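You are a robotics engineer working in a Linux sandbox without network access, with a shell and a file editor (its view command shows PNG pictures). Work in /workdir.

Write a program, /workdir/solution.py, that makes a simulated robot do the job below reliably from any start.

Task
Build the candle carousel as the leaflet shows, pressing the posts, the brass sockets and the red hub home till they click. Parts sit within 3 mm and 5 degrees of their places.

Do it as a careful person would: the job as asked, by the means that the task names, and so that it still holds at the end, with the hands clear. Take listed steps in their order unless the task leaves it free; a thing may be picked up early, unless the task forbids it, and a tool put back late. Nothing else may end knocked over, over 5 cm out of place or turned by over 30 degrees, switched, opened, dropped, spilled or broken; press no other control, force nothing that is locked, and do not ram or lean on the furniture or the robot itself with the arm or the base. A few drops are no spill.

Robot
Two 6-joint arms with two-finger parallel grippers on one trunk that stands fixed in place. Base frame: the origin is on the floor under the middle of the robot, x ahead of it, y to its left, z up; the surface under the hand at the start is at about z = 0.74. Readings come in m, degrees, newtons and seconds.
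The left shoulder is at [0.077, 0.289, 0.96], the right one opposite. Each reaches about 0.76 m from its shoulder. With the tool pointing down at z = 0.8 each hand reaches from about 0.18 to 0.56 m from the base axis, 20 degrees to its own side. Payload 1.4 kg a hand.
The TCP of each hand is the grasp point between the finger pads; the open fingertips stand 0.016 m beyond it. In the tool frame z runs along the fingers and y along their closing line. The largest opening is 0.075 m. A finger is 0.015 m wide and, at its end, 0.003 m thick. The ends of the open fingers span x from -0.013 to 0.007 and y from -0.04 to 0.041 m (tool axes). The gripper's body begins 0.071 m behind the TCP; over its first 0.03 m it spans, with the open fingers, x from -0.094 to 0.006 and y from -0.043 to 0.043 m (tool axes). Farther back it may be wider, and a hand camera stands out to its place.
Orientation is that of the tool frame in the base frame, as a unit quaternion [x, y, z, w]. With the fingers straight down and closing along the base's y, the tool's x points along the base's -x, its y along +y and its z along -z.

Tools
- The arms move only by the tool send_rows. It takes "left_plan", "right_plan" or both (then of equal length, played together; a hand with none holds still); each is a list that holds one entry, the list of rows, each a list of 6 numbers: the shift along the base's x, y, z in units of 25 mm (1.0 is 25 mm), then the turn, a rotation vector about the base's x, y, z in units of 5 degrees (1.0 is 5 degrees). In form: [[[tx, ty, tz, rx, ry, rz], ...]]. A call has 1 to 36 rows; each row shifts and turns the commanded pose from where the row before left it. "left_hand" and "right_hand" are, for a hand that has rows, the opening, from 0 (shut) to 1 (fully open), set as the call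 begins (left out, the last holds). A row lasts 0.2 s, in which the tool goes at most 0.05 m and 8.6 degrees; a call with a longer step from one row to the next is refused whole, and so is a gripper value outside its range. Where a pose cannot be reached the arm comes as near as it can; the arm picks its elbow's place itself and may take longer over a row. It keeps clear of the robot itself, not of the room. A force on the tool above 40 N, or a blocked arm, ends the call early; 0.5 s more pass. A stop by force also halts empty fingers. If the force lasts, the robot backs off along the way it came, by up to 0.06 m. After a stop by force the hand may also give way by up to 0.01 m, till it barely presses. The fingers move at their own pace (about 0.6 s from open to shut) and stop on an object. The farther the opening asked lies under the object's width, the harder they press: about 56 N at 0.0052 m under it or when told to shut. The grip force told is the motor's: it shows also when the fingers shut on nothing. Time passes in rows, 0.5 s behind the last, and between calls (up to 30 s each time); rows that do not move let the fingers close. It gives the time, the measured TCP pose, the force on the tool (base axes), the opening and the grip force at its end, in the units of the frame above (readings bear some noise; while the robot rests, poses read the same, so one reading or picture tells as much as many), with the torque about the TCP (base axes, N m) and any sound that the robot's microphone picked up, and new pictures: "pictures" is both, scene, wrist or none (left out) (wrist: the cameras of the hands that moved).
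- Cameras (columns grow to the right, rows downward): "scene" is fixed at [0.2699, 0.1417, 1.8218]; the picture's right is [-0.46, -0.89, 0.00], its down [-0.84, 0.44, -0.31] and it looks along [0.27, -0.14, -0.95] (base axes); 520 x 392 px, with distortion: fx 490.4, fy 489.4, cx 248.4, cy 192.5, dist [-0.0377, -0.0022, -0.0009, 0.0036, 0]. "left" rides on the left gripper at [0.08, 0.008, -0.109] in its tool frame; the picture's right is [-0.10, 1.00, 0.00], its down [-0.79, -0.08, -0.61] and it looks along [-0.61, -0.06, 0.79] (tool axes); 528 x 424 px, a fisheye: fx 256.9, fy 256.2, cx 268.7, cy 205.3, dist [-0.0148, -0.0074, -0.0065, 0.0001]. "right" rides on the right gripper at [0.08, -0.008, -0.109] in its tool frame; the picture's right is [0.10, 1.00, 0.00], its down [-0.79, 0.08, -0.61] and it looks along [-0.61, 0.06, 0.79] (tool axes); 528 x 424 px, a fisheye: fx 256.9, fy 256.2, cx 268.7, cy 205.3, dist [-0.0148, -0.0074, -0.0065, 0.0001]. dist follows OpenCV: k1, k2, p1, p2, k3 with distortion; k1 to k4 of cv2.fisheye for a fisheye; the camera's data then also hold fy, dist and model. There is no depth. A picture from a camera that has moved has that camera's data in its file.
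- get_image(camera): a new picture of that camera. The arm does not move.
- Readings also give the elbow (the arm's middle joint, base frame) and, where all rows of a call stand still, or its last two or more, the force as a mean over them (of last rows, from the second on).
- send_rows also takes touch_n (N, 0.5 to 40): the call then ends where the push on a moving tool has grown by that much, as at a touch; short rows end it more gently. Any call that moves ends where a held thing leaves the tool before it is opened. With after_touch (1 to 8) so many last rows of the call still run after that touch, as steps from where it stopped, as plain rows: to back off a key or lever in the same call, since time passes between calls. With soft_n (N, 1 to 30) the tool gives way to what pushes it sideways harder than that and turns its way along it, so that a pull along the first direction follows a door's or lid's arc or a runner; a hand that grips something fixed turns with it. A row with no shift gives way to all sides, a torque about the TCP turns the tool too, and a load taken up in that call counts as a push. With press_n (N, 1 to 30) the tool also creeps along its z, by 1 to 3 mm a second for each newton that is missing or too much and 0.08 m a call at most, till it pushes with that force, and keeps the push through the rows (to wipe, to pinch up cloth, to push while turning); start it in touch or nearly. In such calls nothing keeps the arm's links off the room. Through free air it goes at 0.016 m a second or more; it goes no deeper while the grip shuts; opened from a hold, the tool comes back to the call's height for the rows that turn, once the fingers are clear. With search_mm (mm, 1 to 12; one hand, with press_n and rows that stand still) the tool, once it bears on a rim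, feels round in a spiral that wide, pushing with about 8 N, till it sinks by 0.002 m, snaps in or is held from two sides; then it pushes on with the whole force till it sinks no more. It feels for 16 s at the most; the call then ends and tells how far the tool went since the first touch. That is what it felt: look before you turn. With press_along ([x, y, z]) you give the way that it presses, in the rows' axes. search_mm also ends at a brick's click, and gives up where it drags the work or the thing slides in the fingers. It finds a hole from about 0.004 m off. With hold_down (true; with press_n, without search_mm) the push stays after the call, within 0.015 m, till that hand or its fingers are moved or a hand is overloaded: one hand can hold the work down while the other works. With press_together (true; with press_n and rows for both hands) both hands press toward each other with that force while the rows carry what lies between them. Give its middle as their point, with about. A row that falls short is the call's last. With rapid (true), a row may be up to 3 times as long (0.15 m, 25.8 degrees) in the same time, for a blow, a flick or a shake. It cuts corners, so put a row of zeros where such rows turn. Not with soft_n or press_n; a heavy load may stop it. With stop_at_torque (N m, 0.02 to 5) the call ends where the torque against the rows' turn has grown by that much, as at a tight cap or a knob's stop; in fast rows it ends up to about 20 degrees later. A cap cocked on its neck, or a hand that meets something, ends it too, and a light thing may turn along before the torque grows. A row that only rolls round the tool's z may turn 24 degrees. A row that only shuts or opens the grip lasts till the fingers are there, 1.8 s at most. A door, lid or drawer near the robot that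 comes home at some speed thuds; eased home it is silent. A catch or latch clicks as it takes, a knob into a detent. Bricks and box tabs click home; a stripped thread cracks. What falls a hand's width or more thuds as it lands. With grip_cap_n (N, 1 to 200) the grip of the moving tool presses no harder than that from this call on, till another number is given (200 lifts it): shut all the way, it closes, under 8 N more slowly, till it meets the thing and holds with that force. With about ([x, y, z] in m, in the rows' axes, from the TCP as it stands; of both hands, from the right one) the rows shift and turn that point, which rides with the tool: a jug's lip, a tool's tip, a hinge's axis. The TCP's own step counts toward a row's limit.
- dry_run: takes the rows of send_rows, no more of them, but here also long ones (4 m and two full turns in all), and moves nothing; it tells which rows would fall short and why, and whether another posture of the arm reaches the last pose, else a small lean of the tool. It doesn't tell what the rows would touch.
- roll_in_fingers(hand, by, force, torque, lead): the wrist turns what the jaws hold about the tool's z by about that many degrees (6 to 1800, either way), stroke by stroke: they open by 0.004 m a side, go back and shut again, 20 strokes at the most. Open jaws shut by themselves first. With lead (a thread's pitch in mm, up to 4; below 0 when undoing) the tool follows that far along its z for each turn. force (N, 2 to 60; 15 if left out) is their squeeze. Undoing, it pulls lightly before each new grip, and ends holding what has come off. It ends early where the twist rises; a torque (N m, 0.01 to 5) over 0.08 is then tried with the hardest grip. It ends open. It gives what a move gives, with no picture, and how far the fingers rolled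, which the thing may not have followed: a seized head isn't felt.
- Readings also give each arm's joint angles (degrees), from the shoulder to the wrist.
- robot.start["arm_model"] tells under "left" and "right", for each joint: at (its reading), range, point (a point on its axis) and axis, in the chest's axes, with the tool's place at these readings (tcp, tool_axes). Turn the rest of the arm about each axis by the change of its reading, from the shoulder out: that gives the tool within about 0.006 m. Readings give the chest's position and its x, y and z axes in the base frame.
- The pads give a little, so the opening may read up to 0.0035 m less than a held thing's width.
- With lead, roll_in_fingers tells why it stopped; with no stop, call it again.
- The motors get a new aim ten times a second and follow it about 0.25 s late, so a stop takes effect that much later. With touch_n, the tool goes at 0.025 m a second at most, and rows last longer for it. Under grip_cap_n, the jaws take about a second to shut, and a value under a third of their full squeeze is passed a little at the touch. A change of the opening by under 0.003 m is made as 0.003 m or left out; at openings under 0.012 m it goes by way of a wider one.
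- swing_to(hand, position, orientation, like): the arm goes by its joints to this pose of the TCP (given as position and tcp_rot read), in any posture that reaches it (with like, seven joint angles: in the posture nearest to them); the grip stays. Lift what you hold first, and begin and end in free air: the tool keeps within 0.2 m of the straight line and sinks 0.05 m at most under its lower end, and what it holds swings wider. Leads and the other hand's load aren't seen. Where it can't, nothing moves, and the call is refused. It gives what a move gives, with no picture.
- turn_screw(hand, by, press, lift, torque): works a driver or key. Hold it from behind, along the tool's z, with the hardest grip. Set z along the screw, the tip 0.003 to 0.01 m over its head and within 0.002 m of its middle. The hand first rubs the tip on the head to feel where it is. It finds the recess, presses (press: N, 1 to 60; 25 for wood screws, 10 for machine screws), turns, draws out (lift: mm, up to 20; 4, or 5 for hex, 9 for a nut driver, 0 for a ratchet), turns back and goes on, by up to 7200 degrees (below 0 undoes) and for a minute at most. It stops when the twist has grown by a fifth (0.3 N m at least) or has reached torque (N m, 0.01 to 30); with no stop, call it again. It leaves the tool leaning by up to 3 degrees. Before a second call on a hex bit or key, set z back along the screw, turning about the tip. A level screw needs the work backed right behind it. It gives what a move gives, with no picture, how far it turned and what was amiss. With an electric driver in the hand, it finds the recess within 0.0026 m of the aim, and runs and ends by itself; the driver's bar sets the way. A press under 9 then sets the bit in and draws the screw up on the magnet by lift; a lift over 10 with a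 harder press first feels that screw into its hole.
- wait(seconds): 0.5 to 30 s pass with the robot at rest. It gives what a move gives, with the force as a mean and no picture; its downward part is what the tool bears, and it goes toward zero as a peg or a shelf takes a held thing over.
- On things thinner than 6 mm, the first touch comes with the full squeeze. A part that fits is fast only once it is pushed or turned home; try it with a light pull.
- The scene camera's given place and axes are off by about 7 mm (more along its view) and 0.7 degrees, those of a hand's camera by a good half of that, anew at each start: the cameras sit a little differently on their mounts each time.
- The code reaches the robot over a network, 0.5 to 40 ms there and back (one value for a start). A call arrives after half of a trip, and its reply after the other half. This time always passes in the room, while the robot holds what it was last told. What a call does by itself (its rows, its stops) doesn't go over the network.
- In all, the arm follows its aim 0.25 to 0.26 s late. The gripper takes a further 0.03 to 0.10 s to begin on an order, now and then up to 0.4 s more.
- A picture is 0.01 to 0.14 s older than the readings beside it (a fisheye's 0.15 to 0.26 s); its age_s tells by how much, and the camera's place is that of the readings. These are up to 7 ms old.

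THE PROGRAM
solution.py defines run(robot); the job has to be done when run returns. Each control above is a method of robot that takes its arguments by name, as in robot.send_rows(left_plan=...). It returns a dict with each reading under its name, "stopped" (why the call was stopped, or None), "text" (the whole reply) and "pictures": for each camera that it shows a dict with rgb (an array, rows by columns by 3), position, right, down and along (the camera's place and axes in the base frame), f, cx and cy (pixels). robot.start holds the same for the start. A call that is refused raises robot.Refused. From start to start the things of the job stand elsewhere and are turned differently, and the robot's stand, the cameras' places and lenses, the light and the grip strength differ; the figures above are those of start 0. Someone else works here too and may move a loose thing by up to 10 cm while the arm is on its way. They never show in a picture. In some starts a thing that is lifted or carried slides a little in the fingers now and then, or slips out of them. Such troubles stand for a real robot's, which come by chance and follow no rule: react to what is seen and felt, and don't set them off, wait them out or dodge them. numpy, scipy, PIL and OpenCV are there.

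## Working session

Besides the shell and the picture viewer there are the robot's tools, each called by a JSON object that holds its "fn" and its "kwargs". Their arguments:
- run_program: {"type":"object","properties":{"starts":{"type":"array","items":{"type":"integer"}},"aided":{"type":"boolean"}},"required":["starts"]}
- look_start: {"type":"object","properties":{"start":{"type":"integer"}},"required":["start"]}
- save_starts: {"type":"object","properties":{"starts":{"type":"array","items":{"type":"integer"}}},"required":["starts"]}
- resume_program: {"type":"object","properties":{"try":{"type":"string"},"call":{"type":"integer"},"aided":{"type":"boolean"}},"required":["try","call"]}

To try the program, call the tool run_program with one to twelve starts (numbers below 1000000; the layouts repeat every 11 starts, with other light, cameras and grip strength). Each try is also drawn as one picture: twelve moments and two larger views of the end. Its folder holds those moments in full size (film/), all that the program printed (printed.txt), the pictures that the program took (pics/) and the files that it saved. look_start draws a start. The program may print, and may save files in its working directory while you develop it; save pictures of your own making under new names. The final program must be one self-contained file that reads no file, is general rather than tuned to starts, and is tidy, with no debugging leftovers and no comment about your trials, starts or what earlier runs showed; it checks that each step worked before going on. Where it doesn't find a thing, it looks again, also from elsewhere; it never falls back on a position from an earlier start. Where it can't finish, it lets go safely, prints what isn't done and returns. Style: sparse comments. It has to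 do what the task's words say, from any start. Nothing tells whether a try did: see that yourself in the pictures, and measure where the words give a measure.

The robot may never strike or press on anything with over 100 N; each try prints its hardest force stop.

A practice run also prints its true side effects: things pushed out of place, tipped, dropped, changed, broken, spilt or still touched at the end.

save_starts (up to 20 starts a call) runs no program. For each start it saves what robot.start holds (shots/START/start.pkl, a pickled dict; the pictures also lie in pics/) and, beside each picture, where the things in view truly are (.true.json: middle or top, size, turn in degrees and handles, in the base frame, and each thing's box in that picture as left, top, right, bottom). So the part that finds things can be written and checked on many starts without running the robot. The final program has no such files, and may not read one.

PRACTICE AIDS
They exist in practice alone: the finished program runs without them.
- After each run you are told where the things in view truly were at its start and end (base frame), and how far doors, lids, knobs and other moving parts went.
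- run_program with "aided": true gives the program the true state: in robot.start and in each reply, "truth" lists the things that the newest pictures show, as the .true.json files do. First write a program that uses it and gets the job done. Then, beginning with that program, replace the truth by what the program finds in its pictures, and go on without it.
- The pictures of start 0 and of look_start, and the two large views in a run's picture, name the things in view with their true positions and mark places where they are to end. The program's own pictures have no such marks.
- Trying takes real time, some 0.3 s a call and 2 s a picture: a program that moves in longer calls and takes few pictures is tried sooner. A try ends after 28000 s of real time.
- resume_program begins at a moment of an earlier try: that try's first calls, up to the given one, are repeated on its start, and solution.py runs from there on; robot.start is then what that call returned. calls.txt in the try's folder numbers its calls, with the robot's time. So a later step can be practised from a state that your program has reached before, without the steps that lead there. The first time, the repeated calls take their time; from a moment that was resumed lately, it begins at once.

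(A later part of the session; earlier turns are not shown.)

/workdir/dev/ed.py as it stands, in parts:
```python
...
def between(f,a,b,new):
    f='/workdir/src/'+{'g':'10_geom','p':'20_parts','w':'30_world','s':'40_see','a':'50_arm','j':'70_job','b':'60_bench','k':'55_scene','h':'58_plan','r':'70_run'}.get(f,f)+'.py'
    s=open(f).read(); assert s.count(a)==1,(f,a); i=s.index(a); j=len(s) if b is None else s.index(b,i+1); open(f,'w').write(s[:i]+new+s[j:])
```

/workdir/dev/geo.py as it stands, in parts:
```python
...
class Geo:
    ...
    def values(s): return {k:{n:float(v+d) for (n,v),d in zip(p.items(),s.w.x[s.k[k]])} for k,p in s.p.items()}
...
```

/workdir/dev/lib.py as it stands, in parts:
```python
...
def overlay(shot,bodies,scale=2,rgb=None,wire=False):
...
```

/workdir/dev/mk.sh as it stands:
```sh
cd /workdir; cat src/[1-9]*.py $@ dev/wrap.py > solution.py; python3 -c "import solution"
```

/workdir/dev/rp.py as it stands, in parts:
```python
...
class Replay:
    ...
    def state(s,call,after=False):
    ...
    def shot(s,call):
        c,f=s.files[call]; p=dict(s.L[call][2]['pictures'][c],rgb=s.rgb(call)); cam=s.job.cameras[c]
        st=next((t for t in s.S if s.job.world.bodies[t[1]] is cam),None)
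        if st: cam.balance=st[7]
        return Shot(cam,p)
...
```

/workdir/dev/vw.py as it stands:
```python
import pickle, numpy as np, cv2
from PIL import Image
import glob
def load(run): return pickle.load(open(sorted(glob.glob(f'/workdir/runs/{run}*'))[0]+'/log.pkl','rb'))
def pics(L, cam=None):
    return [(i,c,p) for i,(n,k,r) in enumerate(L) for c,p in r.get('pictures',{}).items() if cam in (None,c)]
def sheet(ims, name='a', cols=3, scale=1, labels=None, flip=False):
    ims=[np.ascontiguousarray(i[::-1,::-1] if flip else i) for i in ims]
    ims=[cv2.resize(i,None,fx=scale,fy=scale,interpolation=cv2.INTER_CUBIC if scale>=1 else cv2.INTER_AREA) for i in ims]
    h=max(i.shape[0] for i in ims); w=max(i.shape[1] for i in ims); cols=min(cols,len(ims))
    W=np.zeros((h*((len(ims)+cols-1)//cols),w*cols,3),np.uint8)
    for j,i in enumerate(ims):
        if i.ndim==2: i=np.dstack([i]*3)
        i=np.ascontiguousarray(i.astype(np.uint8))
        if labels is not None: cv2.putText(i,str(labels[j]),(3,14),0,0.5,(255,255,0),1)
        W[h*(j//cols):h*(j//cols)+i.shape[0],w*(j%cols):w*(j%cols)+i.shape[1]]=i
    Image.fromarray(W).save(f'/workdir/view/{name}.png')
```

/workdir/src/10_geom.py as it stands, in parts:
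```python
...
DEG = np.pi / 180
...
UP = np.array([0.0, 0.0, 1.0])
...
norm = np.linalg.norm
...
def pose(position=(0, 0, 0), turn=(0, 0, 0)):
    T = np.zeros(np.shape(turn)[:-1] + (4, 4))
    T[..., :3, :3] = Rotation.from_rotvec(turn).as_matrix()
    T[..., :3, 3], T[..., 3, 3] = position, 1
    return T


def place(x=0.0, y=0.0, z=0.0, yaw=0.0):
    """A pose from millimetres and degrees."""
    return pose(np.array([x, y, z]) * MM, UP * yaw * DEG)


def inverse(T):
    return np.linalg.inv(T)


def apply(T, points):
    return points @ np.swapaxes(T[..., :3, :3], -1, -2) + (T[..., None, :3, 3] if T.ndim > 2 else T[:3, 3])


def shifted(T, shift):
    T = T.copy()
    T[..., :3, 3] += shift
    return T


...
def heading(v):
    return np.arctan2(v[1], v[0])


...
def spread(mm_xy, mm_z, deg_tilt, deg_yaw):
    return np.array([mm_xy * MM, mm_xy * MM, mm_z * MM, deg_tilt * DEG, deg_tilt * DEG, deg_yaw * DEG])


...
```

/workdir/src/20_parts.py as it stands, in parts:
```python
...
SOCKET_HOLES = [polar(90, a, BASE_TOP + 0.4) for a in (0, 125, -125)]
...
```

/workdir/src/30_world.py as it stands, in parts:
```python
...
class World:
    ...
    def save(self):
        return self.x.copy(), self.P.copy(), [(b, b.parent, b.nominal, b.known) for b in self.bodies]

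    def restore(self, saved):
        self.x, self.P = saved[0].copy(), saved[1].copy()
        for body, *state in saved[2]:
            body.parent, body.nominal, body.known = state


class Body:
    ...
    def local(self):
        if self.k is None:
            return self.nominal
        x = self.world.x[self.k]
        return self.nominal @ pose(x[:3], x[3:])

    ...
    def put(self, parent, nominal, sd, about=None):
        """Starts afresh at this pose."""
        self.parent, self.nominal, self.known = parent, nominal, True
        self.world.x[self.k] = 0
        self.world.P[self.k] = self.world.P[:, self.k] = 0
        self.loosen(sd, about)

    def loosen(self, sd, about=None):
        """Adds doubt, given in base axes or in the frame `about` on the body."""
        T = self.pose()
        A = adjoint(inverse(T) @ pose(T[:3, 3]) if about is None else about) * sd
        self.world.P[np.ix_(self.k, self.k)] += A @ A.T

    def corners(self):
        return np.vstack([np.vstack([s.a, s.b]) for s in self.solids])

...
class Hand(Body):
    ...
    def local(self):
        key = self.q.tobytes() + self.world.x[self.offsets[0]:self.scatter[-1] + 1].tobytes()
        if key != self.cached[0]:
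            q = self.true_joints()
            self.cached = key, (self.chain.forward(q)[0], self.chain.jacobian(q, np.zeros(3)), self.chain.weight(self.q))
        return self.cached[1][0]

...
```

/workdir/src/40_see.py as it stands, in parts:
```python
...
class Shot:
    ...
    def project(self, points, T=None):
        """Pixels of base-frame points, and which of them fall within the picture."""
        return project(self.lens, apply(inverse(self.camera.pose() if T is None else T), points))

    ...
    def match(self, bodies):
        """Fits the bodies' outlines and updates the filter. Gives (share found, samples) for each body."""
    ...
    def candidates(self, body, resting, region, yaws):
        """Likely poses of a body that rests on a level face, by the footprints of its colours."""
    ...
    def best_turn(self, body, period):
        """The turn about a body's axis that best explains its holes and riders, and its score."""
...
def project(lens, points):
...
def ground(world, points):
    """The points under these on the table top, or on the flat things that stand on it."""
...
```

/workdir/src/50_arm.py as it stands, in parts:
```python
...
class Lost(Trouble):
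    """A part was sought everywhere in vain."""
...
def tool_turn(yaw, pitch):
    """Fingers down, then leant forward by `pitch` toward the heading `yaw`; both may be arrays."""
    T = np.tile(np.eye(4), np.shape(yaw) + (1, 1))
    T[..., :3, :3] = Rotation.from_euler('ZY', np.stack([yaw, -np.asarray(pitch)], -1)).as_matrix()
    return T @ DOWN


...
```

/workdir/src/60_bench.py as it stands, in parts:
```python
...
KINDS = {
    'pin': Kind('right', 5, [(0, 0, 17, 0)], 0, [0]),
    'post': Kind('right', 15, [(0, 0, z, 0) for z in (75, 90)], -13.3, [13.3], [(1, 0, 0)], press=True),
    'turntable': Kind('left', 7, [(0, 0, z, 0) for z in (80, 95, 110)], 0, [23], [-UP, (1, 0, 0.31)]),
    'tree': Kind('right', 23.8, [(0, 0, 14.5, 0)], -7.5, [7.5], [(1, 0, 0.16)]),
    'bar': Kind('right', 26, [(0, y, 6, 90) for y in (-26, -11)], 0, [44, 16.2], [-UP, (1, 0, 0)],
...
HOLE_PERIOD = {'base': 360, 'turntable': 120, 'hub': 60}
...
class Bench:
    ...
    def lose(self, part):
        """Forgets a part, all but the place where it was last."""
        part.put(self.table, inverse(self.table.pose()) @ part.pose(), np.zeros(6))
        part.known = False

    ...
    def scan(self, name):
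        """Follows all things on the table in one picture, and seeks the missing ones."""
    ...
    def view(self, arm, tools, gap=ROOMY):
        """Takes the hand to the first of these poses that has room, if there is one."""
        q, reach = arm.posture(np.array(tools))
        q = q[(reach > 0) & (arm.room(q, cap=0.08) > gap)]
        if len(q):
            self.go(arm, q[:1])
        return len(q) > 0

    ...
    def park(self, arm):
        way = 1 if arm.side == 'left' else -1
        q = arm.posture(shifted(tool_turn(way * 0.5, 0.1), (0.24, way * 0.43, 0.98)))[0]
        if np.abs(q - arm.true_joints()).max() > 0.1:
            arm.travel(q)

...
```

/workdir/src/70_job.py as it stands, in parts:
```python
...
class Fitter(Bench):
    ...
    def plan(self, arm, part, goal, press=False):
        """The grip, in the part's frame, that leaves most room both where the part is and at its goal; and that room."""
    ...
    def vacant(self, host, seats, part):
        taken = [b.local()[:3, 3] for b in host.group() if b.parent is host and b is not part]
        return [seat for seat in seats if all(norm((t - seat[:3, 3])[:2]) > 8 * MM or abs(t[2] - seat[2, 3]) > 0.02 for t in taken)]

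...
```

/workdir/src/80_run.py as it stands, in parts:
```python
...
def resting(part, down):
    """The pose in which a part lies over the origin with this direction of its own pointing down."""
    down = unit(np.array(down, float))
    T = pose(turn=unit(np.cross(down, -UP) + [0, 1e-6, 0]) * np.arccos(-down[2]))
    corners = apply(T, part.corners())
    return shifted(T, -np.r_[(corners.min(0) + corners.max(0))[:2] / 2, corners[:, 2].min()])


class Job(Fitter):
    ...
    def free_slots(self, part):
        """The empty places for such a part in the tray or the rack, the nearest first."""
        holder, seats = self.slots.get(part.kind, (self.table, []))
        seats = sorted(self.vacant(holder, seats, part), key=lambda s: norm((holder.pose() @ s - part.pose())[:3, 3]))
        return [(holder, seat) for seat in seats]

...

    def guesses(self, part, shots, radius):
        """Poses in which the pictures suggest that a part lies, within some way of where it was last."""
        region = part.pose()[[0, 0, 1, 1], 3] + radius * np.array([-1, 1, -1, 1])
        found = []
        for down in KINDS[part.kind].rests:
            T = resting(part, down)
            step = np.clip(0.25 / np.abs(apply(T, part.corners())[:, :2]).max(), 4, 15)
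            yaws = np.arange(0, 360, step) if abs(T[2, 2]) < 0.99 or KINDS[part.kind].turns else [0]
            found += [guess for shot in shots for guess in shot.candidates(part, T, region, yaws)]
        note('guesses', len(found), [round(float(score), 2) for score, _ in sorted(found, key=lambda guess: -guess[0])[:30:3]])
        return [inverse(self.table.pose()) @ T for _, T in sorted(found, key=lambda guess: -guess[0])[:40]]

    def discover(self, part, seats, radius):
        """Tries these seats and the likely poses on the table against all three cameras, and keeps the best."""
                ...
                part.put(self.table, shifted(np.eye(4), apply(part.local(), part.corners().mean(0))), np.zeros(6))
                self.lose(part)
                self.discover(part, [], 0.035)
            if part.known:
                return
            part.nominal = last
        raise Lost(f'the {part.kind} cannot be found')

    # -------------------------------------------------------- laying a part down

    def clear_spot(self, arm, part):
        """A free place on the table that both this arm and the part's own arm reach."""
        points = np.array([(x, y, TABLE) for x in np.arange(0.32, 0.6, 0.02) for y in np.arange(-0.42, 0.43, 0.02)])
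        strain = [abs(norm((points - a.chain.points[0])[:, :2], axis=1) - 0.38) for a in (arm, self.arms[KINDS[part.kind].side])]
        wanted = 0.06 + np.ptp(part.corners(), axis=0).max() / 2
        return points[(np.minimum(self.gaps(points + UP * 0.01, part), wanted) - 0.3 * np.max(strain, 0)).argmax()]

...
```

```bash
cd /workdir/dev; export OMP_NUM_THREADS=1; cat > t40.py <<'EOF'
# offline discover on a recorded drop
from rp import *
import time
def note(*w):
    if w[0] in ('guesses','guess','discovered','plan','turn over'): print(*[np.round(a,2) if isinstance(a,(np.ndarray,float)) else a for a in w])
import lib; lib.note=note
R=Replay(sys.argv[1]); calls=[int(c) for c in sys.argv[2].split(',')]
print({c:R.files[c][0] for c in R.files if calls[0]-5<c<calls[-1]+6})
R.state(calls[0]); j=R.job; W=j.world
part=j.stock['socket'][int(sys.argv[3])]
print(part.known, part.parent.kind, part.pose()[:3,3])
j.lose(part)
shots={R.files[c][0]:R.shot(c) for c in calls}
j.scan=lambda name: shots[name]
t=time.time(); j.discover(part,j.free_slots(part),0.25); print(time.time()-t)
ims=[overlay(s,[part],2) for s in shots.values()]
h=max(i.shape[0] for i in ims)
Image.fromarray(np.hstack([np.pad(i,((0,h-i.shape[0]),(0,0),(0,0))) for i in ims])).save('/workdir/view/a.png')
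if part.known:
    t=time.time(); print(j.plan(j.arms['right'],part,j.base.pose()@place(*SOCKET_HOLES[int(sys.argv[3])]),True)[1],time.time()-t)
EOF
grep -E "^(47[6-9]|48[0-9]) " ../runs/025_start44/notes.txt | cut -c1-200; grep STEP ../runs/025_start44/notes.txt | tail -1;  grep -E "^(37[6-9]|38[0-9]) " ../runs/025_start46/notes.txt | cut -c1-200; grep STEP ../runs/025_start46/notes.txt | tail -1
```

```text
476 route 3 0 5
477 REPLY stopped in row 9 (right hand): the held thing left the tool; the commanded pose is now the measured one {'stopped in row 9 (right hand)': 'the held thing left the tool; the commanded pose is
477 TROUBLE the right arm stopped in row 9 (right hand): the held thing left the tool; the commanded pose is now the measured one
482   fit scene base:0.91/90 turn:0.62/70 bar:0.81/89 post:0.83/7 post:0.78/6 tree:0.50/3 tree:0.88/11 tree:0.80/12 sock:0.79/14 sock:0.84/31 s1.4
482   fit scene tray:0.79/74 cand:0.92/9 cand:0.92/9 cand:0.92/9 s0.8
482   fit scene rack:0.91/41 vane:0.92/4 vane:0.91/11 vane:0.89/34 vane:0.89/34 s0.2
482   fit scene hub:0.88/75 s0.3
483   fit left base:0.44/51 turn:0.75/162 bar:0.50/46 post:0.81/39 post:0.84/92 tree:0.65/17 tree:0.70/24 tree:0.81/36 sock:0.40/27 sock:0.52/87 s3.0
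483   fit left base:0.44/53 turn:0.74/161 bar:0.50/46 post:0.81/39 post:0.85/92 tree:0.65/18 tree:0.73/23 tree:0.80/36 sock:0.40/27 sock:0.53/88 s2.8
483   fit left tray:0.20/25 cand:0.86/12 cand:0.75/3 s0.7
483   fit left cand:0.81/12 cand:0.73/3 s0.2
483   fit left tray:0.24/27 cand:0.86/12 cand:0.89/3 s0.5
483   fit left cand:0.86/12 cand:0.86/3 s0.5
484   fit right base:0.92/36 post:0.80/24 sock:0.58/10 s1.2
484   fit right tray:0.85/89 cand:0.86/30 cand:0.91/5 cand:0.91/25 s1.8
485   fit left tray:0.26/22 cand:0.84/12 cand:0.69/3 sock:0.10/4 s0.8
485   fit left cand:0.85/12 cand:0.68/3 sock:0.11/4 s0.6
485   fit left base:0.63/44 turn:0.75/162 bar:0.48/47 post:0.82/40 post:0.84/92 tree:0.61/18 tree:0.77/24 tree:0.80/38 sock:0.46/26 sock:0.61/87 sock:0.12/20 s2.4
485   fit left base:0.66/41 turn:0.75/162 bar:0.48/46 post:0.81/40 post:0.84/92 tree:0.61/18 tree:0.77/24 tree:0.80/38 sock:0.46/26 sock:0.63/87 s2.0
486   fit right tray:0.82/81 cand:0.87/29 cand:0.90/5 cand:0.91/25 sock:0.04/24 s1.0
486   fit right tray:0.82/81 cand:0.87/29 cand:0.90/5 cand:0.91/25 s0.6
486   fit right base:0.91/36 post:0.81/24 sock:0.65/10 s1.0
486 TROUBLE the socket is lost
489   fit scene base:0.91/90 turn:0.61/70 bar:0.81/89 post:0.83/7 post:0.78/6 tree:0.52/3 tree:0.87/11 tree:0.81/12 sock:0.80/13 sock:0.84/31 s0.8
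489   fit scene tray:0.78/73 cand:0.92/9 cand:0.92/9 cand:0.92/9 s0.7
489   fit scene rack:0.91/41 vane:0.92/5 vane:0.91/12 vane:0.89/34 vane:0.89/34 s0.2
489   fit scene hub:0.88/75 s0.2
452 STEP 9 socket cpu 90 wall 816
376 wiggle [-2.7 -1.4 1.5 -1.1 0.5 -0.3]
377 push 19 [559.0 -63.4 801.1] False
377 pushed [-6.6 -0.2 2.5 -1.2 1.1 -0.0]
378 REPLY stopped in row 14 (right hand): the held thing left the tool; the commanded pose is now the measured one {'stopped in row 14 (right hand)': 'the held thing left the tool; the commanded pose 
378 TROUBLE the right arm stopped in row 14 (right hand): the held thing left the tool; the commanded pose is now the measured one
383   fit scene base:0.89/64 turn:0.69/65 bar:0.73/80 post:0.77/7 post:0.61/3 tree:0.16/3 tree:0.73/12 tree:0.82/13 s0.8
383   fit scene tray:0.84/43 cand:0.92/7 cand:0.92/8 cand:0.92/7 sock:0.87/10 sock:0.79/10 s0.3
383   fit scene rack:0.90/43 vane:0.88/6 vane:0.86/25 vane:0.86/30 vane:0.86/30 vane:0.86/30 vane:0.88/30 s0.5
383   fit scene hub:0.82/65 s0.3
384   fit left base:0.82/100 turn:0.79/221 bar:0.91/76 post:0.86/59 post:0.82/54 tree:0.87/17 tree:0.82/29 tree:0.78/31 s3.0
384   fit left tray:0.57/39 cand:0.53/9 cand:0.87/15 cand:0.82/13 sock:0.47/11 sock:0.59/7 s1.8
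384   fit left tray:0.56/38 cand:0.59/9 cand:0.87/16 cand:0.82/13 sock:0.50/11 sock:0.67/6 s0.8
384   fit left vane:0.88/66 vane:0.88/63 vane:0.89/31 vane:0.90/12 s2.4
384   fit left hub:0.87/81 s0.7
385   fit right base:0.87/74 turn:0.59/244 bar:0.88/17 post:0.84/40 post:0.53/18 tree:0.87/66 tree:0.90/72 tree:0.38/31 s2.8
385   fit right rack:0.74/7 vane:0.59/11 vane:0.60/2 vane:0.46/5 vane:0.65/8 vane:0.71/7 vane:0.69/6 s1.5
385   fit right rack:0.78/7 vane:0.69/11 vane:0.52/2 vane:0.44/4 vane:0.69/9 vane:0.68/7 vane:0.68/6 s1.9
386 withdraw [15.9 -8.2 35.8]
388   fit left tray:0.59/40 cand:0.55/9 cand:0.83/15 cand:0.84/13 sock:0.07/12 sock:0.54/7 sock:0.75/6 s1.0
388   fit left tray:0.61/40 cand:0.54/9 cand:0.83/15 cand:0.84/13 sock:0.53/7 sock:0.75/6 s0.9
388   fit left base:0.81/85 turn:0.79/222 bar:0.90/86 post:0.86/59 post:0.83/55 tree:0.80/20 tree:0.81/30 tree:0.81/31 sock:0.09/39 s2.5
388   fit left base:0.81/85 turn:0.78/222 bar:0.90/86 post:0.86/59 post:0.83/55 tree:0.80/20 tree:0.81/30 tree:0.81/31 s2.1
389   fit right base:0.88/82 turn:0.64/269 bar:0.73/50 post:0.86/65 post:0.74/46 tree:0.88/74 tree:0.91/70 tree:0.51/28 sock:0.12/95 s3.0
389   fit right base:0.88/82 turn:0.64/269 bar:0.74/50 post:0.86/65 post:0.74/46 tree:0.88/74 tree:0.91/70 tree:0.51/28 s2.4
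389 TROUBLE the socket is lost
339 STEP 7 socket cpu 69 wall 585
```

```bash
cd /workdir/dev; export OMP_NUM_THREADS=1; sed -i 's/^import lib; lib.note=note/import lib; lib.note=note; lib.__dict__["note"]=note/' t40.py; python3 t40.py 025_start44 482,483,484 2 2>&1 | cut -c1-200
```

```text
{489: 'scene', 486: 'right', 485: 'left', 484: 'right', 483: 'left', 482: 'scene'}
False table [ 0.45 -0.29  0.74]
guesses 139 [0.66, 0.63, 0.62, 0.59, 0.59, 0.53, 0.52, 0.51, 0.5, 0.5]
guess tray [ 543.18 -381.37  758.57] [0.   0.01 1.  ] [0.05 0.   0.  ] [26.86  0.    0.  ] -14.07
guess tray [ 545.08 -432.08  757.44] [0.02 0.   1.  ] [0.04 0.   0.06] [26.3  0.  10.6] -18.78
guess tray [ 549.15 -481.88  755.9 ] [ 0.02 -0.    1.  ] [0.06 0.1  0.05] [22.6   5.3  11.44] -19.29
guess table [ 475.26 -355.13  760.25] [ 0.07 -0.01 -1.  ] [0.46 0.   0.  ] [27.03  0.    0.  ] -5.81
guess table [ 471.23 -362.    749.83] [0.72 0.02 0.69] [0.26 0.   0.  ] [34.77  0.    0.  ] -13.79
guess table [ 475.31 -356.13  755.29] [ 0.56 -0.79 -0.24] [0.43 0.   0.  ] [28.62  0.    0.  ] -6.87
guess table [ 477.04 -366.69  755.34] [ 0.2   0.98 -0.06] [0.39 0.   0.  ] [24.99  0.    0.  ] -7.16
guess table [ 473.41 -361.26  754.57] [ 0.96  0.06 -0.27] [0.5 0.  0. ] [28.58  0.    0.  ] -4.73
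guess table [ 484.01 -360.67  753.94] [-0.94  0.3  -0.17] [0.48 0.   0.  ] [27.41  0.    0.  ] -5.43
guess table [ 482.3  -352.58  753.18] [-0.39 -0.91 -0.16] [0.64 0.   0.  ] [29.77  0.    0.  ] -0.82
guess table [ 479.7  -356.56  750.36] [-0.73  0.18  0.66] [0.54 0.   0.  ] [23.77  0.    0.  ] -3.5
guess table [ 481.24 -353.29  749.69] [-0.5  -0.53  0.69] [0.48 0.   0.  ] [23.51  0.    0.  ] -4.73
guess table [ 476.78 -349.28  748.68] [ 0.15 -0.7   0.7 ] [0.45 0.   0.  ] [27.69  0.    0.  ] -6.16
guess table [ 479.4  -368.04  749.57] [0.44 0.54 0.72] [0.34 0.   0.  ] [29.6  0.   0. ] -9.68
guess table [ 473.15 -352.44  750.91] [ 0.41 -0.56  0.72] [0.4 0.  0. ] [26.91  0.    0.  ] -7.39
guess table [ 474.46 -358.    748.26] [0.04 0.68 0.73] [0.47 0.   0.  ] [27.67  0.    0.  ] -5.56
guess table [ 480.23 -361.25  750.25] [-0.52  0.46  0.72] [0.5 0.  0. ] [27.03  0.    0.  ] -4.79
guess table [ 528.28 -216.17  770.71] [-0.  0. -1.] [0.05 0.   0.18] [34.13  0.   15.1 ] -27.0
guess table [ 535.58 -219.86  767.12] [-0.97  0.01 -0.25] [0.06 0.   0.13] [31.94  0.   16.89] -27.28
guess table [ 534.02 -221.99  767.19] [ 0.04  0.96 -0.27] [0.04 0.15 0.32] [37.9   6.05 17.95] -30.98
guess table [532.16 -63.6  773.27] [ 0.07 -0.97 -0.21] [0.26 0.   0.64] [24.16  0.   12.4 ] -9.59
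guess table [ 526.53 -211.9   762.51] [-0.05 -0.68  0.73] [0.05 0.   0.22] [30.33  0.   13.86] -23.93
guess table [539.4  -73.44 777.42] [ 0.05  0.01 -1.  ] [0.   0.33 0.83] [ 0.   30.6  14.58] -6.83
guess table [ 530.29 -222.91  762.58] [-0.05  0.75  0.66] [0.05 0.   0.28] [37.01  0.   14.3 ] -26.79
guess table [535.58 -71.18 771.64] [-0.65  0.73 -0.19] [0.   0.14 0.66] [ 0.  23.6 13.5] -12.16
guess table [525.67 -70.36 771.87] [ 0.97 -0.02 -0.25] [0.   0.27 0.65] [ 0.   22.95 13.4 ] -8.78
guess table [ 522.05 -216.48  761.83] [ 0.74 -0.08  0.67] [0.03 0.   0.2 ] [37.49  0.   13.63] -28.89
guess table [ 535.97 -213.92  766.69] [ 0.26 -0.93 -0.24] [0.05 0.16 0.15] [39.24  6.84 14.8 ] -33.38
guess table [542.47 -71.7  767.34] [0.02 0.7  0.71] [0.   0.23 0.53] [ 0.  22.6 13. ] -11.35
guess table [531.1  -58.25 762.84] [ 0.39 -0.54  0.75] [0.   0.39 0.61] [ 0.  27.2  9.1] -7.73
guess table [ 525.38 -221.05  762.6 ] [0.58 0.38 0.72] [0.04 0.   0.12] [39.59  0.   13.6 ] -30.65
guess table [ 534.77 -218.68  761.99] [-0.72 -0.02  0.7 ] [0.04 0.   0.14] [29.98  0.   15.43] -26.03
guess table [ 522.64 -217.66  767.16] [ 0.77 -0.59 -0.22] [0.06 0.   0.11] [40.18  0.   15.75] -31.64
guess table [ 536.06 -212.64  762.47] [-0.54 -0.51  0.67] [0.04 0.   0.21] [31.82  0.   13.76] -25.24
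guess table [ 533.07 -213.77  768.3 ] [-0.84 -0.51 -0.2 ] [0.04 0.   0.19] [34.72  0.   15.06] -27.83
guess table [ 527.47 -221.25  767.84] [ 0.74  0.65 -0.19] [0.03 0.   0.19] [37.4   0.   17.13] -30.25
guess table [541.6  -73.16 766.29] [-0.63 -0.1   0.77] [0.   0.23 0.75] [ 0.   18.51 12.2 ] -7.1
guess table [543.37 -74.86 767.15] [-0.49  0.43  0.76] [0.   0.23 0.81] [ 0.   20.98 10.78] -7.5
guess table [534.61 -54.78 768.6 ] [ 0.09 -0.77  0.63] [0.31 0.   0.45] [29.69  0.   12.8 ] -12.65
guess table [ 493.24 -150.85  777.5 ] [-0.01  0.04 -1.  ] [0.04 0.   0.29] [47.4  0.   8.8] -31.4
guess table [ 532.16 -219.56  763.01] [-0.57  0.37  0.73] [0.03 0.   0.15] [33.12  0.   14.78] -27.58
guess table [ 535.45 -225.73  768.36] [-0.62  0.76 -0.2 ] [0.04 0.   0.08] [33.46  0.   14.3 ] -28.23
guess table [531.63 -75.5  770.51] [ 0.85  0.5  -0.18] [0.   0.31 0.69] [ 0.  21.5 11.4] -7.26
discovered False 0 table [ 447.8  -285.    735.04] [0.01 0.   1.  ]
18.121923446655273
```

View /workdir/view/a.png

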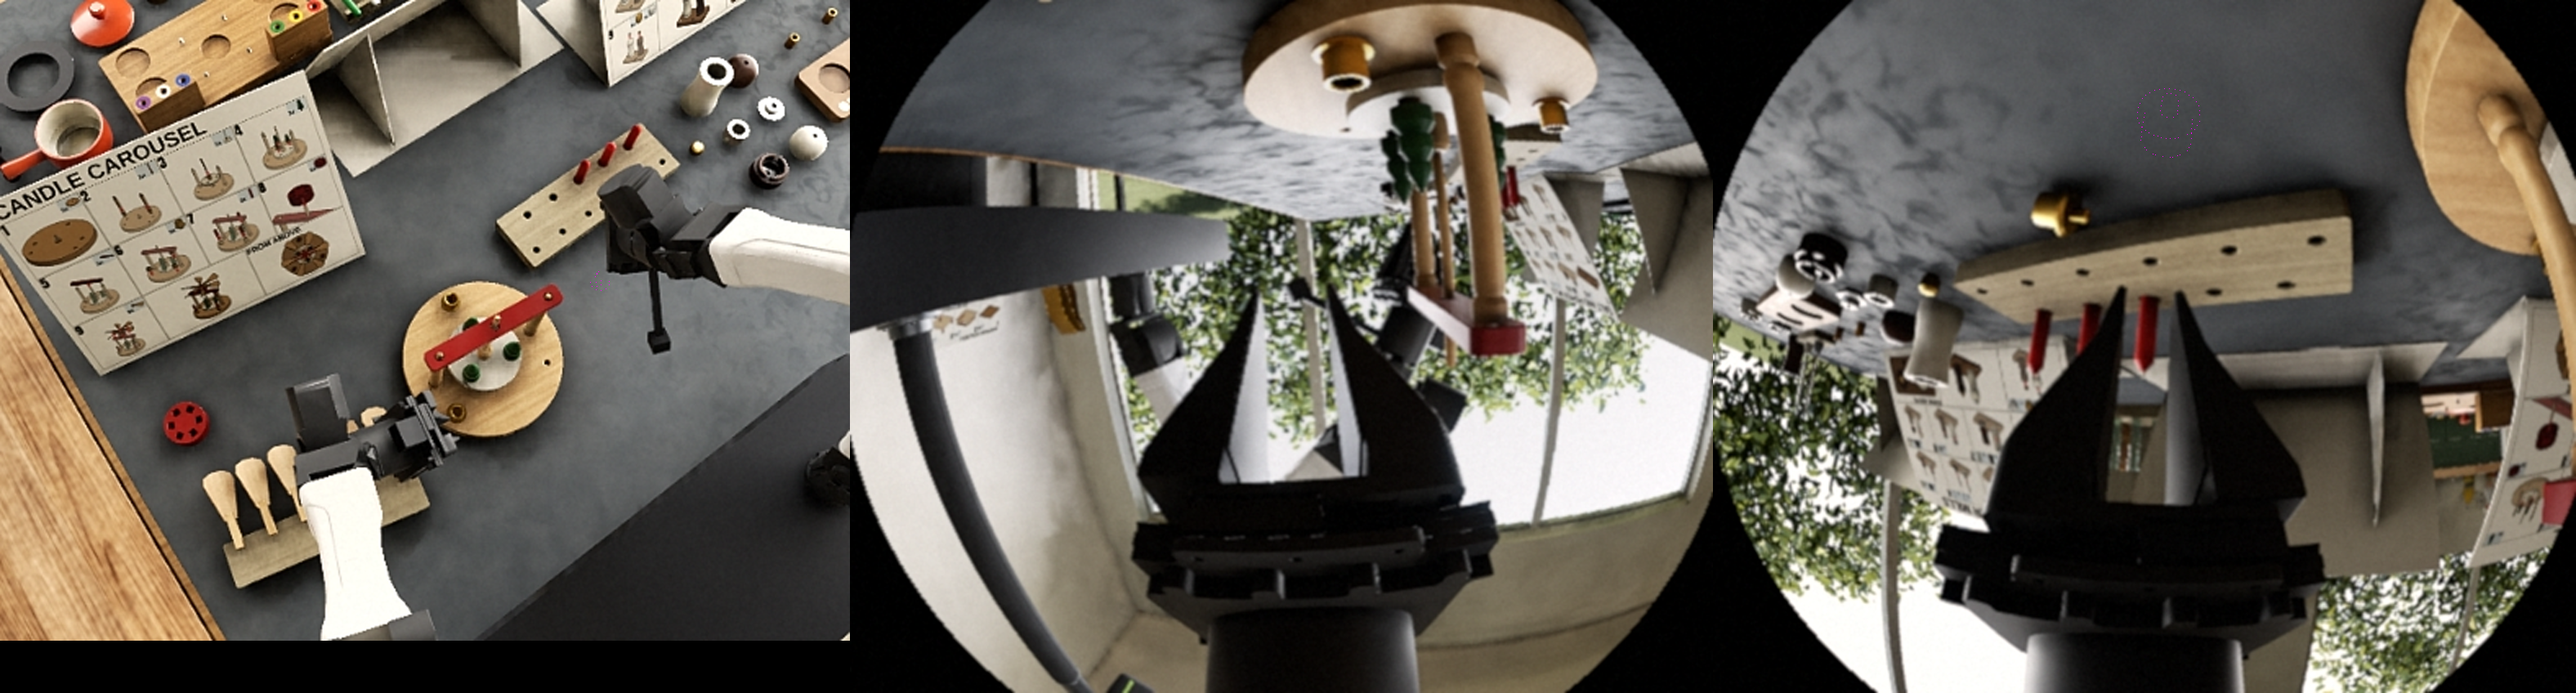

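```bash
cd /workdir/dev; export OMP_NUM_THREADS=1; cat > t41.py <<'EOF'
from rp import *
import lib
G=[]
def note(*w):
    if w[0]=='guess': G.append((w[-1],j.world.save(),w))
R=Replay(sys.argv[1]); calls=[int(c) for c in sys.argv[2].split(',')]
lib.note=note
R.state(calls[0]); j=R.job; W=j.world
part=j.stock['socket'][int(sys.argv[3])]
j.lose(part)
shots={R.files[c][0]:R.shot(c) for c in calls}
j.scan=lambda name: shots[name]
j.discover(part,j.free_slots(part),0.25)
G.sort(key=lambda g:-g[0]); rows=[]
for s in (shots['right'],shots['left']):
  ims=[]
  for m,st,w in G[:5]:
    W.restore(st); print(np.round(w[2]),w[3],w[4],w[5],m)
    im=overlay(s,[part],6); uv=s.project(apply(part.pose(),part.corners().mean(0))[None])[0][0]
    u,v=np.clip((uv*6).astype(int),180,[im.shape[1]-180,im.shape[0]-180]); ims.append(im[v-180:v+180,u-180:u+180])
  rows.append(np.hstack(ims))
Image.fromarray(np.vstack(rows)).save('/workdir/view/a.png')
EOF
python3 t41.py 025_start44 482,483,484 2 2>&1 | cut -c1-200 | head -5; cp ../view/a.png ../view/b.png;  python3 t41.py 025_start46 383,384,385 0 2>&1 | cut -c1-200 | head -5
```

```text
[ 482. -353.  753.] [-0.39 -0.91 -0.16] [0.64 0.   0.  ] [29.77  0.    0.  ] -0.8209817615068717
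[ 480. -357.  750.] [-0.73  0.18  0.66] [0.54 0.   0.  ] [23.77  0.    0.  ] -3.5022383666433106
[ 481. -353.  750.] [-0.5  -0.53  0.69] [0.48 0.   0.  ] [23.51  0.    0.  ] -4.726624814452023
[ 473. -361.  755.] [ 0.96  0.06 -0.27] [0.5 0.  0. ] [28.58  0.    0.  ] -4.731831401330243
[ 480. -361.  750.] [-0.52  0.46  0.72] [0.5 0.  0. ] [27.03  0.    0.  ] -4.788367720572451
[585. -21. 749.] [ 0.15 -0.95 -0.28] [0.79 0.47 0.86] [17.82  5.3  10.64] 3.4128235958335154
[587. -33. 753.] [-0.6   0.76 -0.26] [0.63 0.   0.77] [21.09  0.    9.3 ] 0.2490587937454598
[586. -26. 752.] [-0.43 -0.88 -0.21] [0.67 0.   0.72] [17.93  0.    8.9 ] 0.20816590747831798
[582. -29. 757.] [ 0.06  0.03 -1.  ] [0.68 0.32 0.82] [17.86  6.6  11.2 ] 0.08324145519707837
[576. -34. 752.] [ 0.88  0.42 -0.23] [0.61 0.   0.82] [22.26  0.    7.9 ] 0.07516244776328262
```

View /workdir/view/b.png

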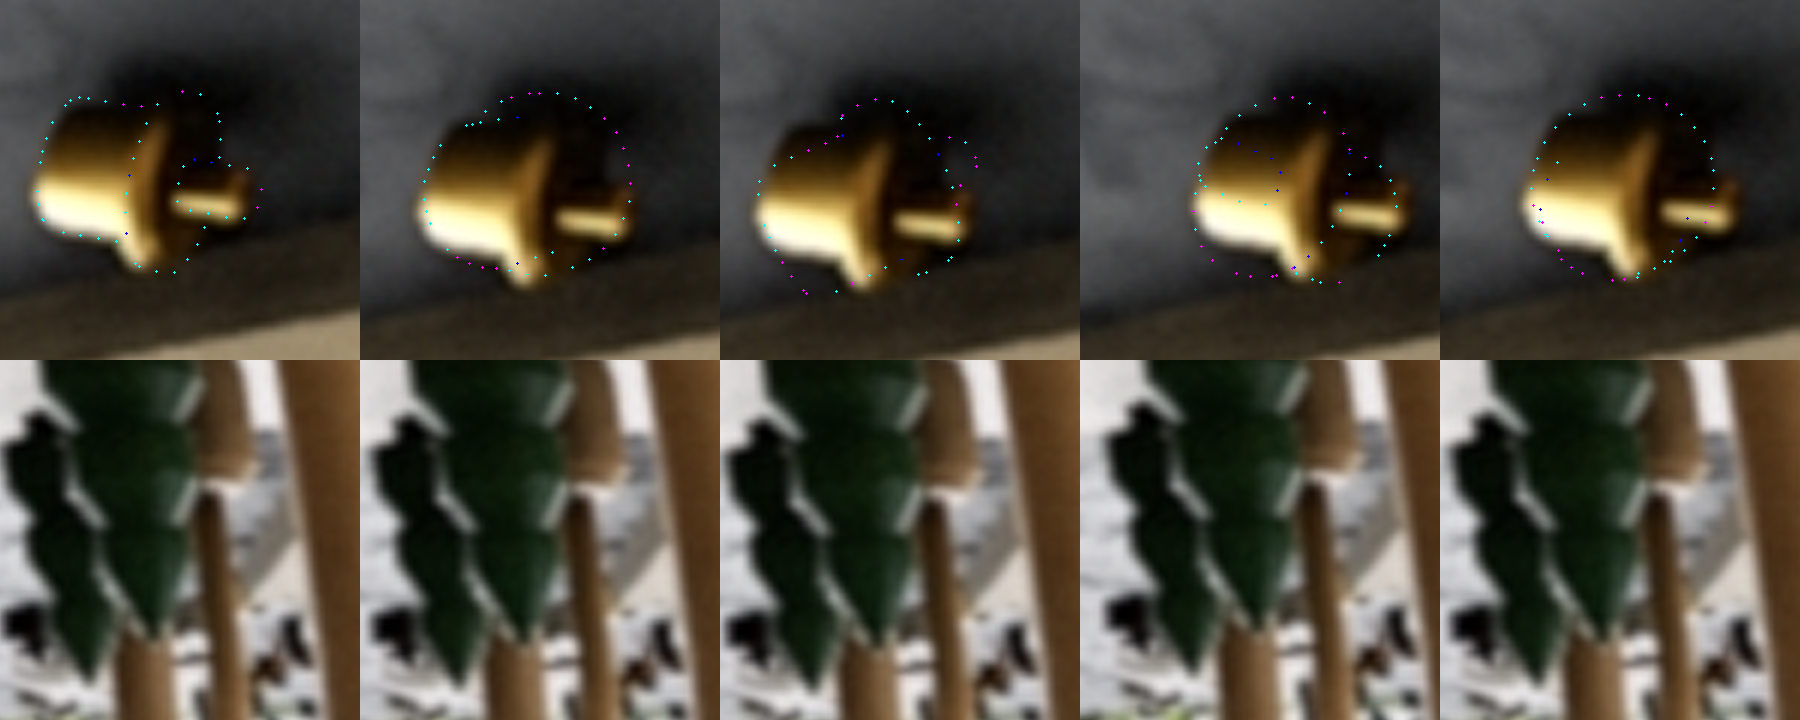

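View /workdir/view/a.png

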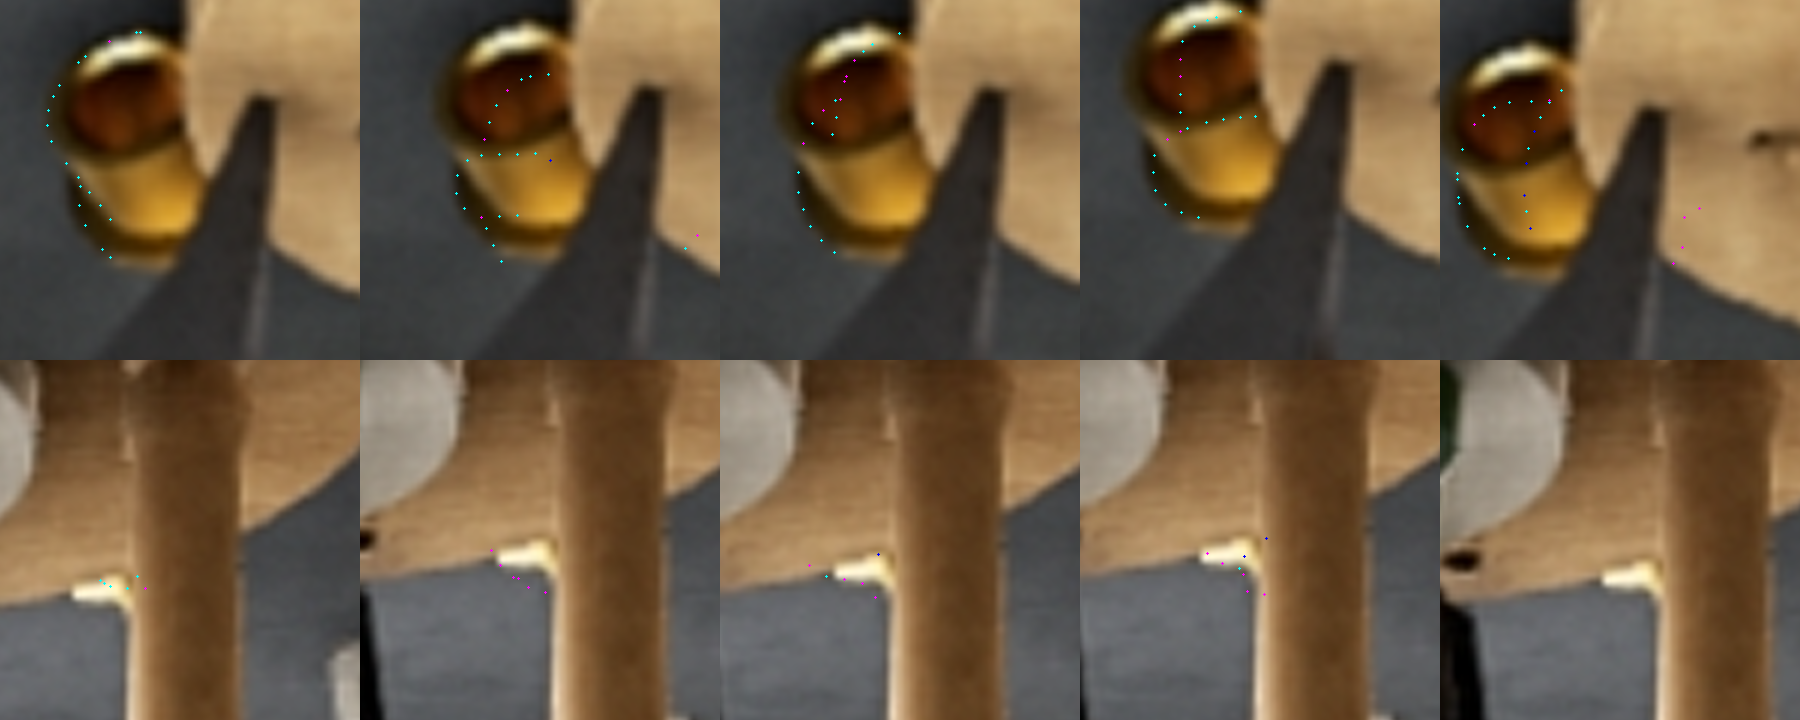

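```bash
cd /workdir/dev; export OMP_NUM_THREADS=1; cat > /tmp/e1.py <<'EOF'
from ed import *
between('80_run','    def guesses(','    # -------------------------------------------------------- laying a part down','''    def guesses(self, part, shots, middle, radius):
        """Poses on the table in which the pictures suggest that a part lies, the likeliest first."""
        region, found = middle[[0, 0, 1, 1]] + radius * np.array([-1, 1, -1, 1]), []
        for down in KINDS[part.kind].rests:
            T = resting(part, down)
            step = np.clip(0.25 / np.abs(apply(T, part.corners())[:, :2]).max(), 4, 15)
            yaws = np.arange(0, 360, step) if abs(T[2, 2]) < 0.99 or KINDS[part.kind].turns else [0]
            found += [guess for shot in shots for guess in shot.candidates(part, T, region, yaws)]
        note('guesses', len(found), [round(float(score), 2) for score, _ in sorted(found, key=lambda guess: -guess[0])[:30:3]])
        return [T for _, T in sorted(found, key=lambda guess: -guess[0])]

    def discover(self, part, seats, middle, radius, least, dismissed=()):
        """Tries these seats and the likely poses on the table against all three cameras, and keeps the best."""
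        shots = [self.scan(name) for name in self.cameras]
        saved, centre = self.world.save(), part.corners().mean(0)
        loose = [T for T in self.guesses(part, shots, middle, radius) if all(norm(apply(T, centre) - p) > 0.025 for p in dismissed)]
        best = 0, saved
        for parent, nominal in seats + [(self.table, inverse(self.table.pose()) @ T) for T in loose[:40]]:
            about = pose(centre, -Rotation.from_matrix(nominal[:3, :3]).as_rotvec())
            doubt = (spread(5, 1.5, 4, 12), about) if parent is self.table else (spread(0.5, 4, 2, 3), np.eye(4))
            part.put(parent, nominal, *doubt)
            shots.sort(key=lambda shot: norm((shot.camera.pose() - part.pose())[:3, 3]))
            for shot in shots:
                shot.match([part])
            if part.kind in HOLE_PERIOD and nominal[2, 2] > 0.99:
                turn = max((shot.best_turn(part, HOLE_PERIOD[part.kind]) for shot in shots), key=lambda t: t[1])[0]
                part.put(parent, part.local() @ place(yaw=turn), spread(1, 1, 1, 4))
            shares, counts = np.transpose([shot.match([part])[0] for shot in shots])
            merit = (shares - (least if parent is self.table else 0.5)) @ counts - 2
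            note('guess', parent.kind, part.pose()[:3, 3] * 1000, part.pose()[:3, 2], shares, counts, merit)
            if merit > best[0]:
                part.loosen(spread(1.5, 1, 2, 3), about)
                best = merit, self.world.save()
            self.world.restore(saved)
        self.world.restore(best[1])
        note('discovered', part.known, best[0], part.parent.kind, part.pose()[:3, 3] * 1000, part.pose()[:3, 2])
        return part.known

    def peer_at(self, point):
        """Brings a hand's camera over a point."""
        for arm in sorted(self.arms.values(), key=lambda a: norm(point - a.chain.points[0])):
            bearing, ahead = heading(point - arm.chain.points[0]), arm.camera.local() @ pose(turn=(0.3, 0, 0))
            tools = []
            for distance, yaw, pitch in product(np.arange(0.18, 0.4, 0.04), (0, 40, -40), (0, 15, 30)):
                T = tool_turn(bearing + yaw * DEG, pitch * DEG)
                tools.append(shifted(T, point - apply(T @ ahead, UP * distance)))
            with suppress(NoWay):
                if self.view(arm, tools):
                    return

    def seek(self, part, host, holes):
        """Looks for a lost part: from where the hands are, then all around the place where it was last."""
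        seats = self.free_slots(part) + [(host, s) for s in self.vacant(host, [place(*hole) for hole in holes], part)]
        last, dismissed = ground(self.world, part.pose()[None, :3, 3])[0], []
        for i, offset in enumerate([None, (0, 0), (0.08, 0.1), (0.08, -0.1), (-0.08, -0.1), (-0.08, 0.1), (0, 0.24), (0, -0.24)]):
            if i > 1:
                for arm in self.arms.values():
                    self.park(arm)
            if offset:
                self.peer_at(last + [*offset, 0])
            if self.discover(part, seats, last, 0.25 + 0.03 * i, 0.45, dismissed) and part.parent is self.table:
                lead = apply(part.pose(), part.corners().mean(0))
                self.peer_at(lead)
                self.lose(part)
                self.discover(part, [], lead, 0.035, 0.55)
                dismissed.append(lead)
            if part.known:
                return
        raise Lost(f'the {part.kind} cannot be found')

''')
EOF
PYTHONPATH=. python3 /tmp/e1.py; cat ed.py; sed -n 30,42p ../src/80_run.py; grep -n "laying a part down" -B3 -A3 ../src/80_run.py
cat > /tmp/t.py <<'EOF'
from rp import *
R=Replay('025_start44'); R.state(482); j=R.job; arm=j.arms['right']
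for a in (0.3,-0.3):
  ahead=arm.camera.local()@pose(turn=(a,0,0)); T=tool_turn(0.,0.); print(a,(T@ahead)[:3,2], apply(ahead,UP*0.2), project(R.shot(484).lens, apply(pose(turn=(a,0,0)),UP[None]*0.2)))
EOF
PYTHONPATH=. python3 /tmp/t.py
```

```text
def sub(f,a,b,n=1):
    f='/workdir/src/'+{'g':'10_geom','p':'20_parts','w':'30_world','s':'40_see','a':'50_arm','j':'70_job','b':'60_bench','k':'55_scene','h':'58_plan','r':'70_run'}.get(f,f)+'.py'
    s=open(f).read(); assert s.count(a)>=1,(f,a); assert n==0 or s.count(a)==1,('many',f,a); open(f,'w').write(s.replace(a,b))
def between(f,a,b,new):
    f='/workdir/src/'+{'g':'10_geom','p':'20_parts','w':'30_world','s':'40_see','a':'50_arm','j':'70_job','b':'60_bench','k':'55_scene','h':'58_plan','r':'70_run'}.get(f,f)+'.py'
    s=open(f).read(); assert s.count(a)==1,(f,a); i=s.index(a); j=len(s) if b is None else s.index(b,i+1); open(f,'w').write(s[:i]+new+s[j:])
    def free_slots(self, part):
        """The empty places for such a part in the tray or the rack, the nearest first."""
        holder, seats = self.slots.get(part.kind, (self.table, []))
        seats = sorted(self.vacant(holder, seats, part), key=lambda s: norm((holder.pose() @ s - part.pose())[:3, 3]))
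        return [(holder, seat) for seat in seats]

    def load(self, arm):
        return next((b for b in self.world.bodies if b.parent is arm and b.kind in KINDS), None)

    # -------------------------------------------------------- finding a fallen part

    def guesses(self, part, shots, middle, radius):
        """Poses on the table in which the pictures suggest that a part lies, the likeliest first."""
108-                return
109-        raise Lost(f'the {part.kind} cannot be found')
110-
111:    # -------------------------------------------------------- laying a part down
112-
113-    def clear_spot(self, arm, part):
114-        """A free place on the table that both this arm and the part's own arm reach."""Traceback (most recent call last):
  File "/tmp/t.py", line 1, in <module>
    from rp import *
  File "/workdir/dev/rp.py", line 1, in <module>
    from lib import *
  File "/workdir/dev/lib.py", line 3, in <module>
    from vw import *
  File "/workdir/dev/vw.py", line 1, in <module>
    import pickle, numpy as np, cv2
ModuleNotFoundError: No module named 'cv2'
```

```bash
cd /workdir/dev; export OMP_NUM_THREADS=1; echo $PYTHONPATH; PYTHONPATH=.:$PYTHONPATH python3 /tmp/t.py
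```

```text
0.3 [ 0.35  0.03 -0.93] [0.01 0.   0.08] (array([[268.7 , 128.55]]), array([ True]))
-0.3 [ 0.82  0.08 -0.57] [-0.08  0.01  0.01] (array([[268.7 , 282.05]]), array([ True]))
```

```bash
cd /workdir; sh dev/mk.sh
```

```text
(no output)
```

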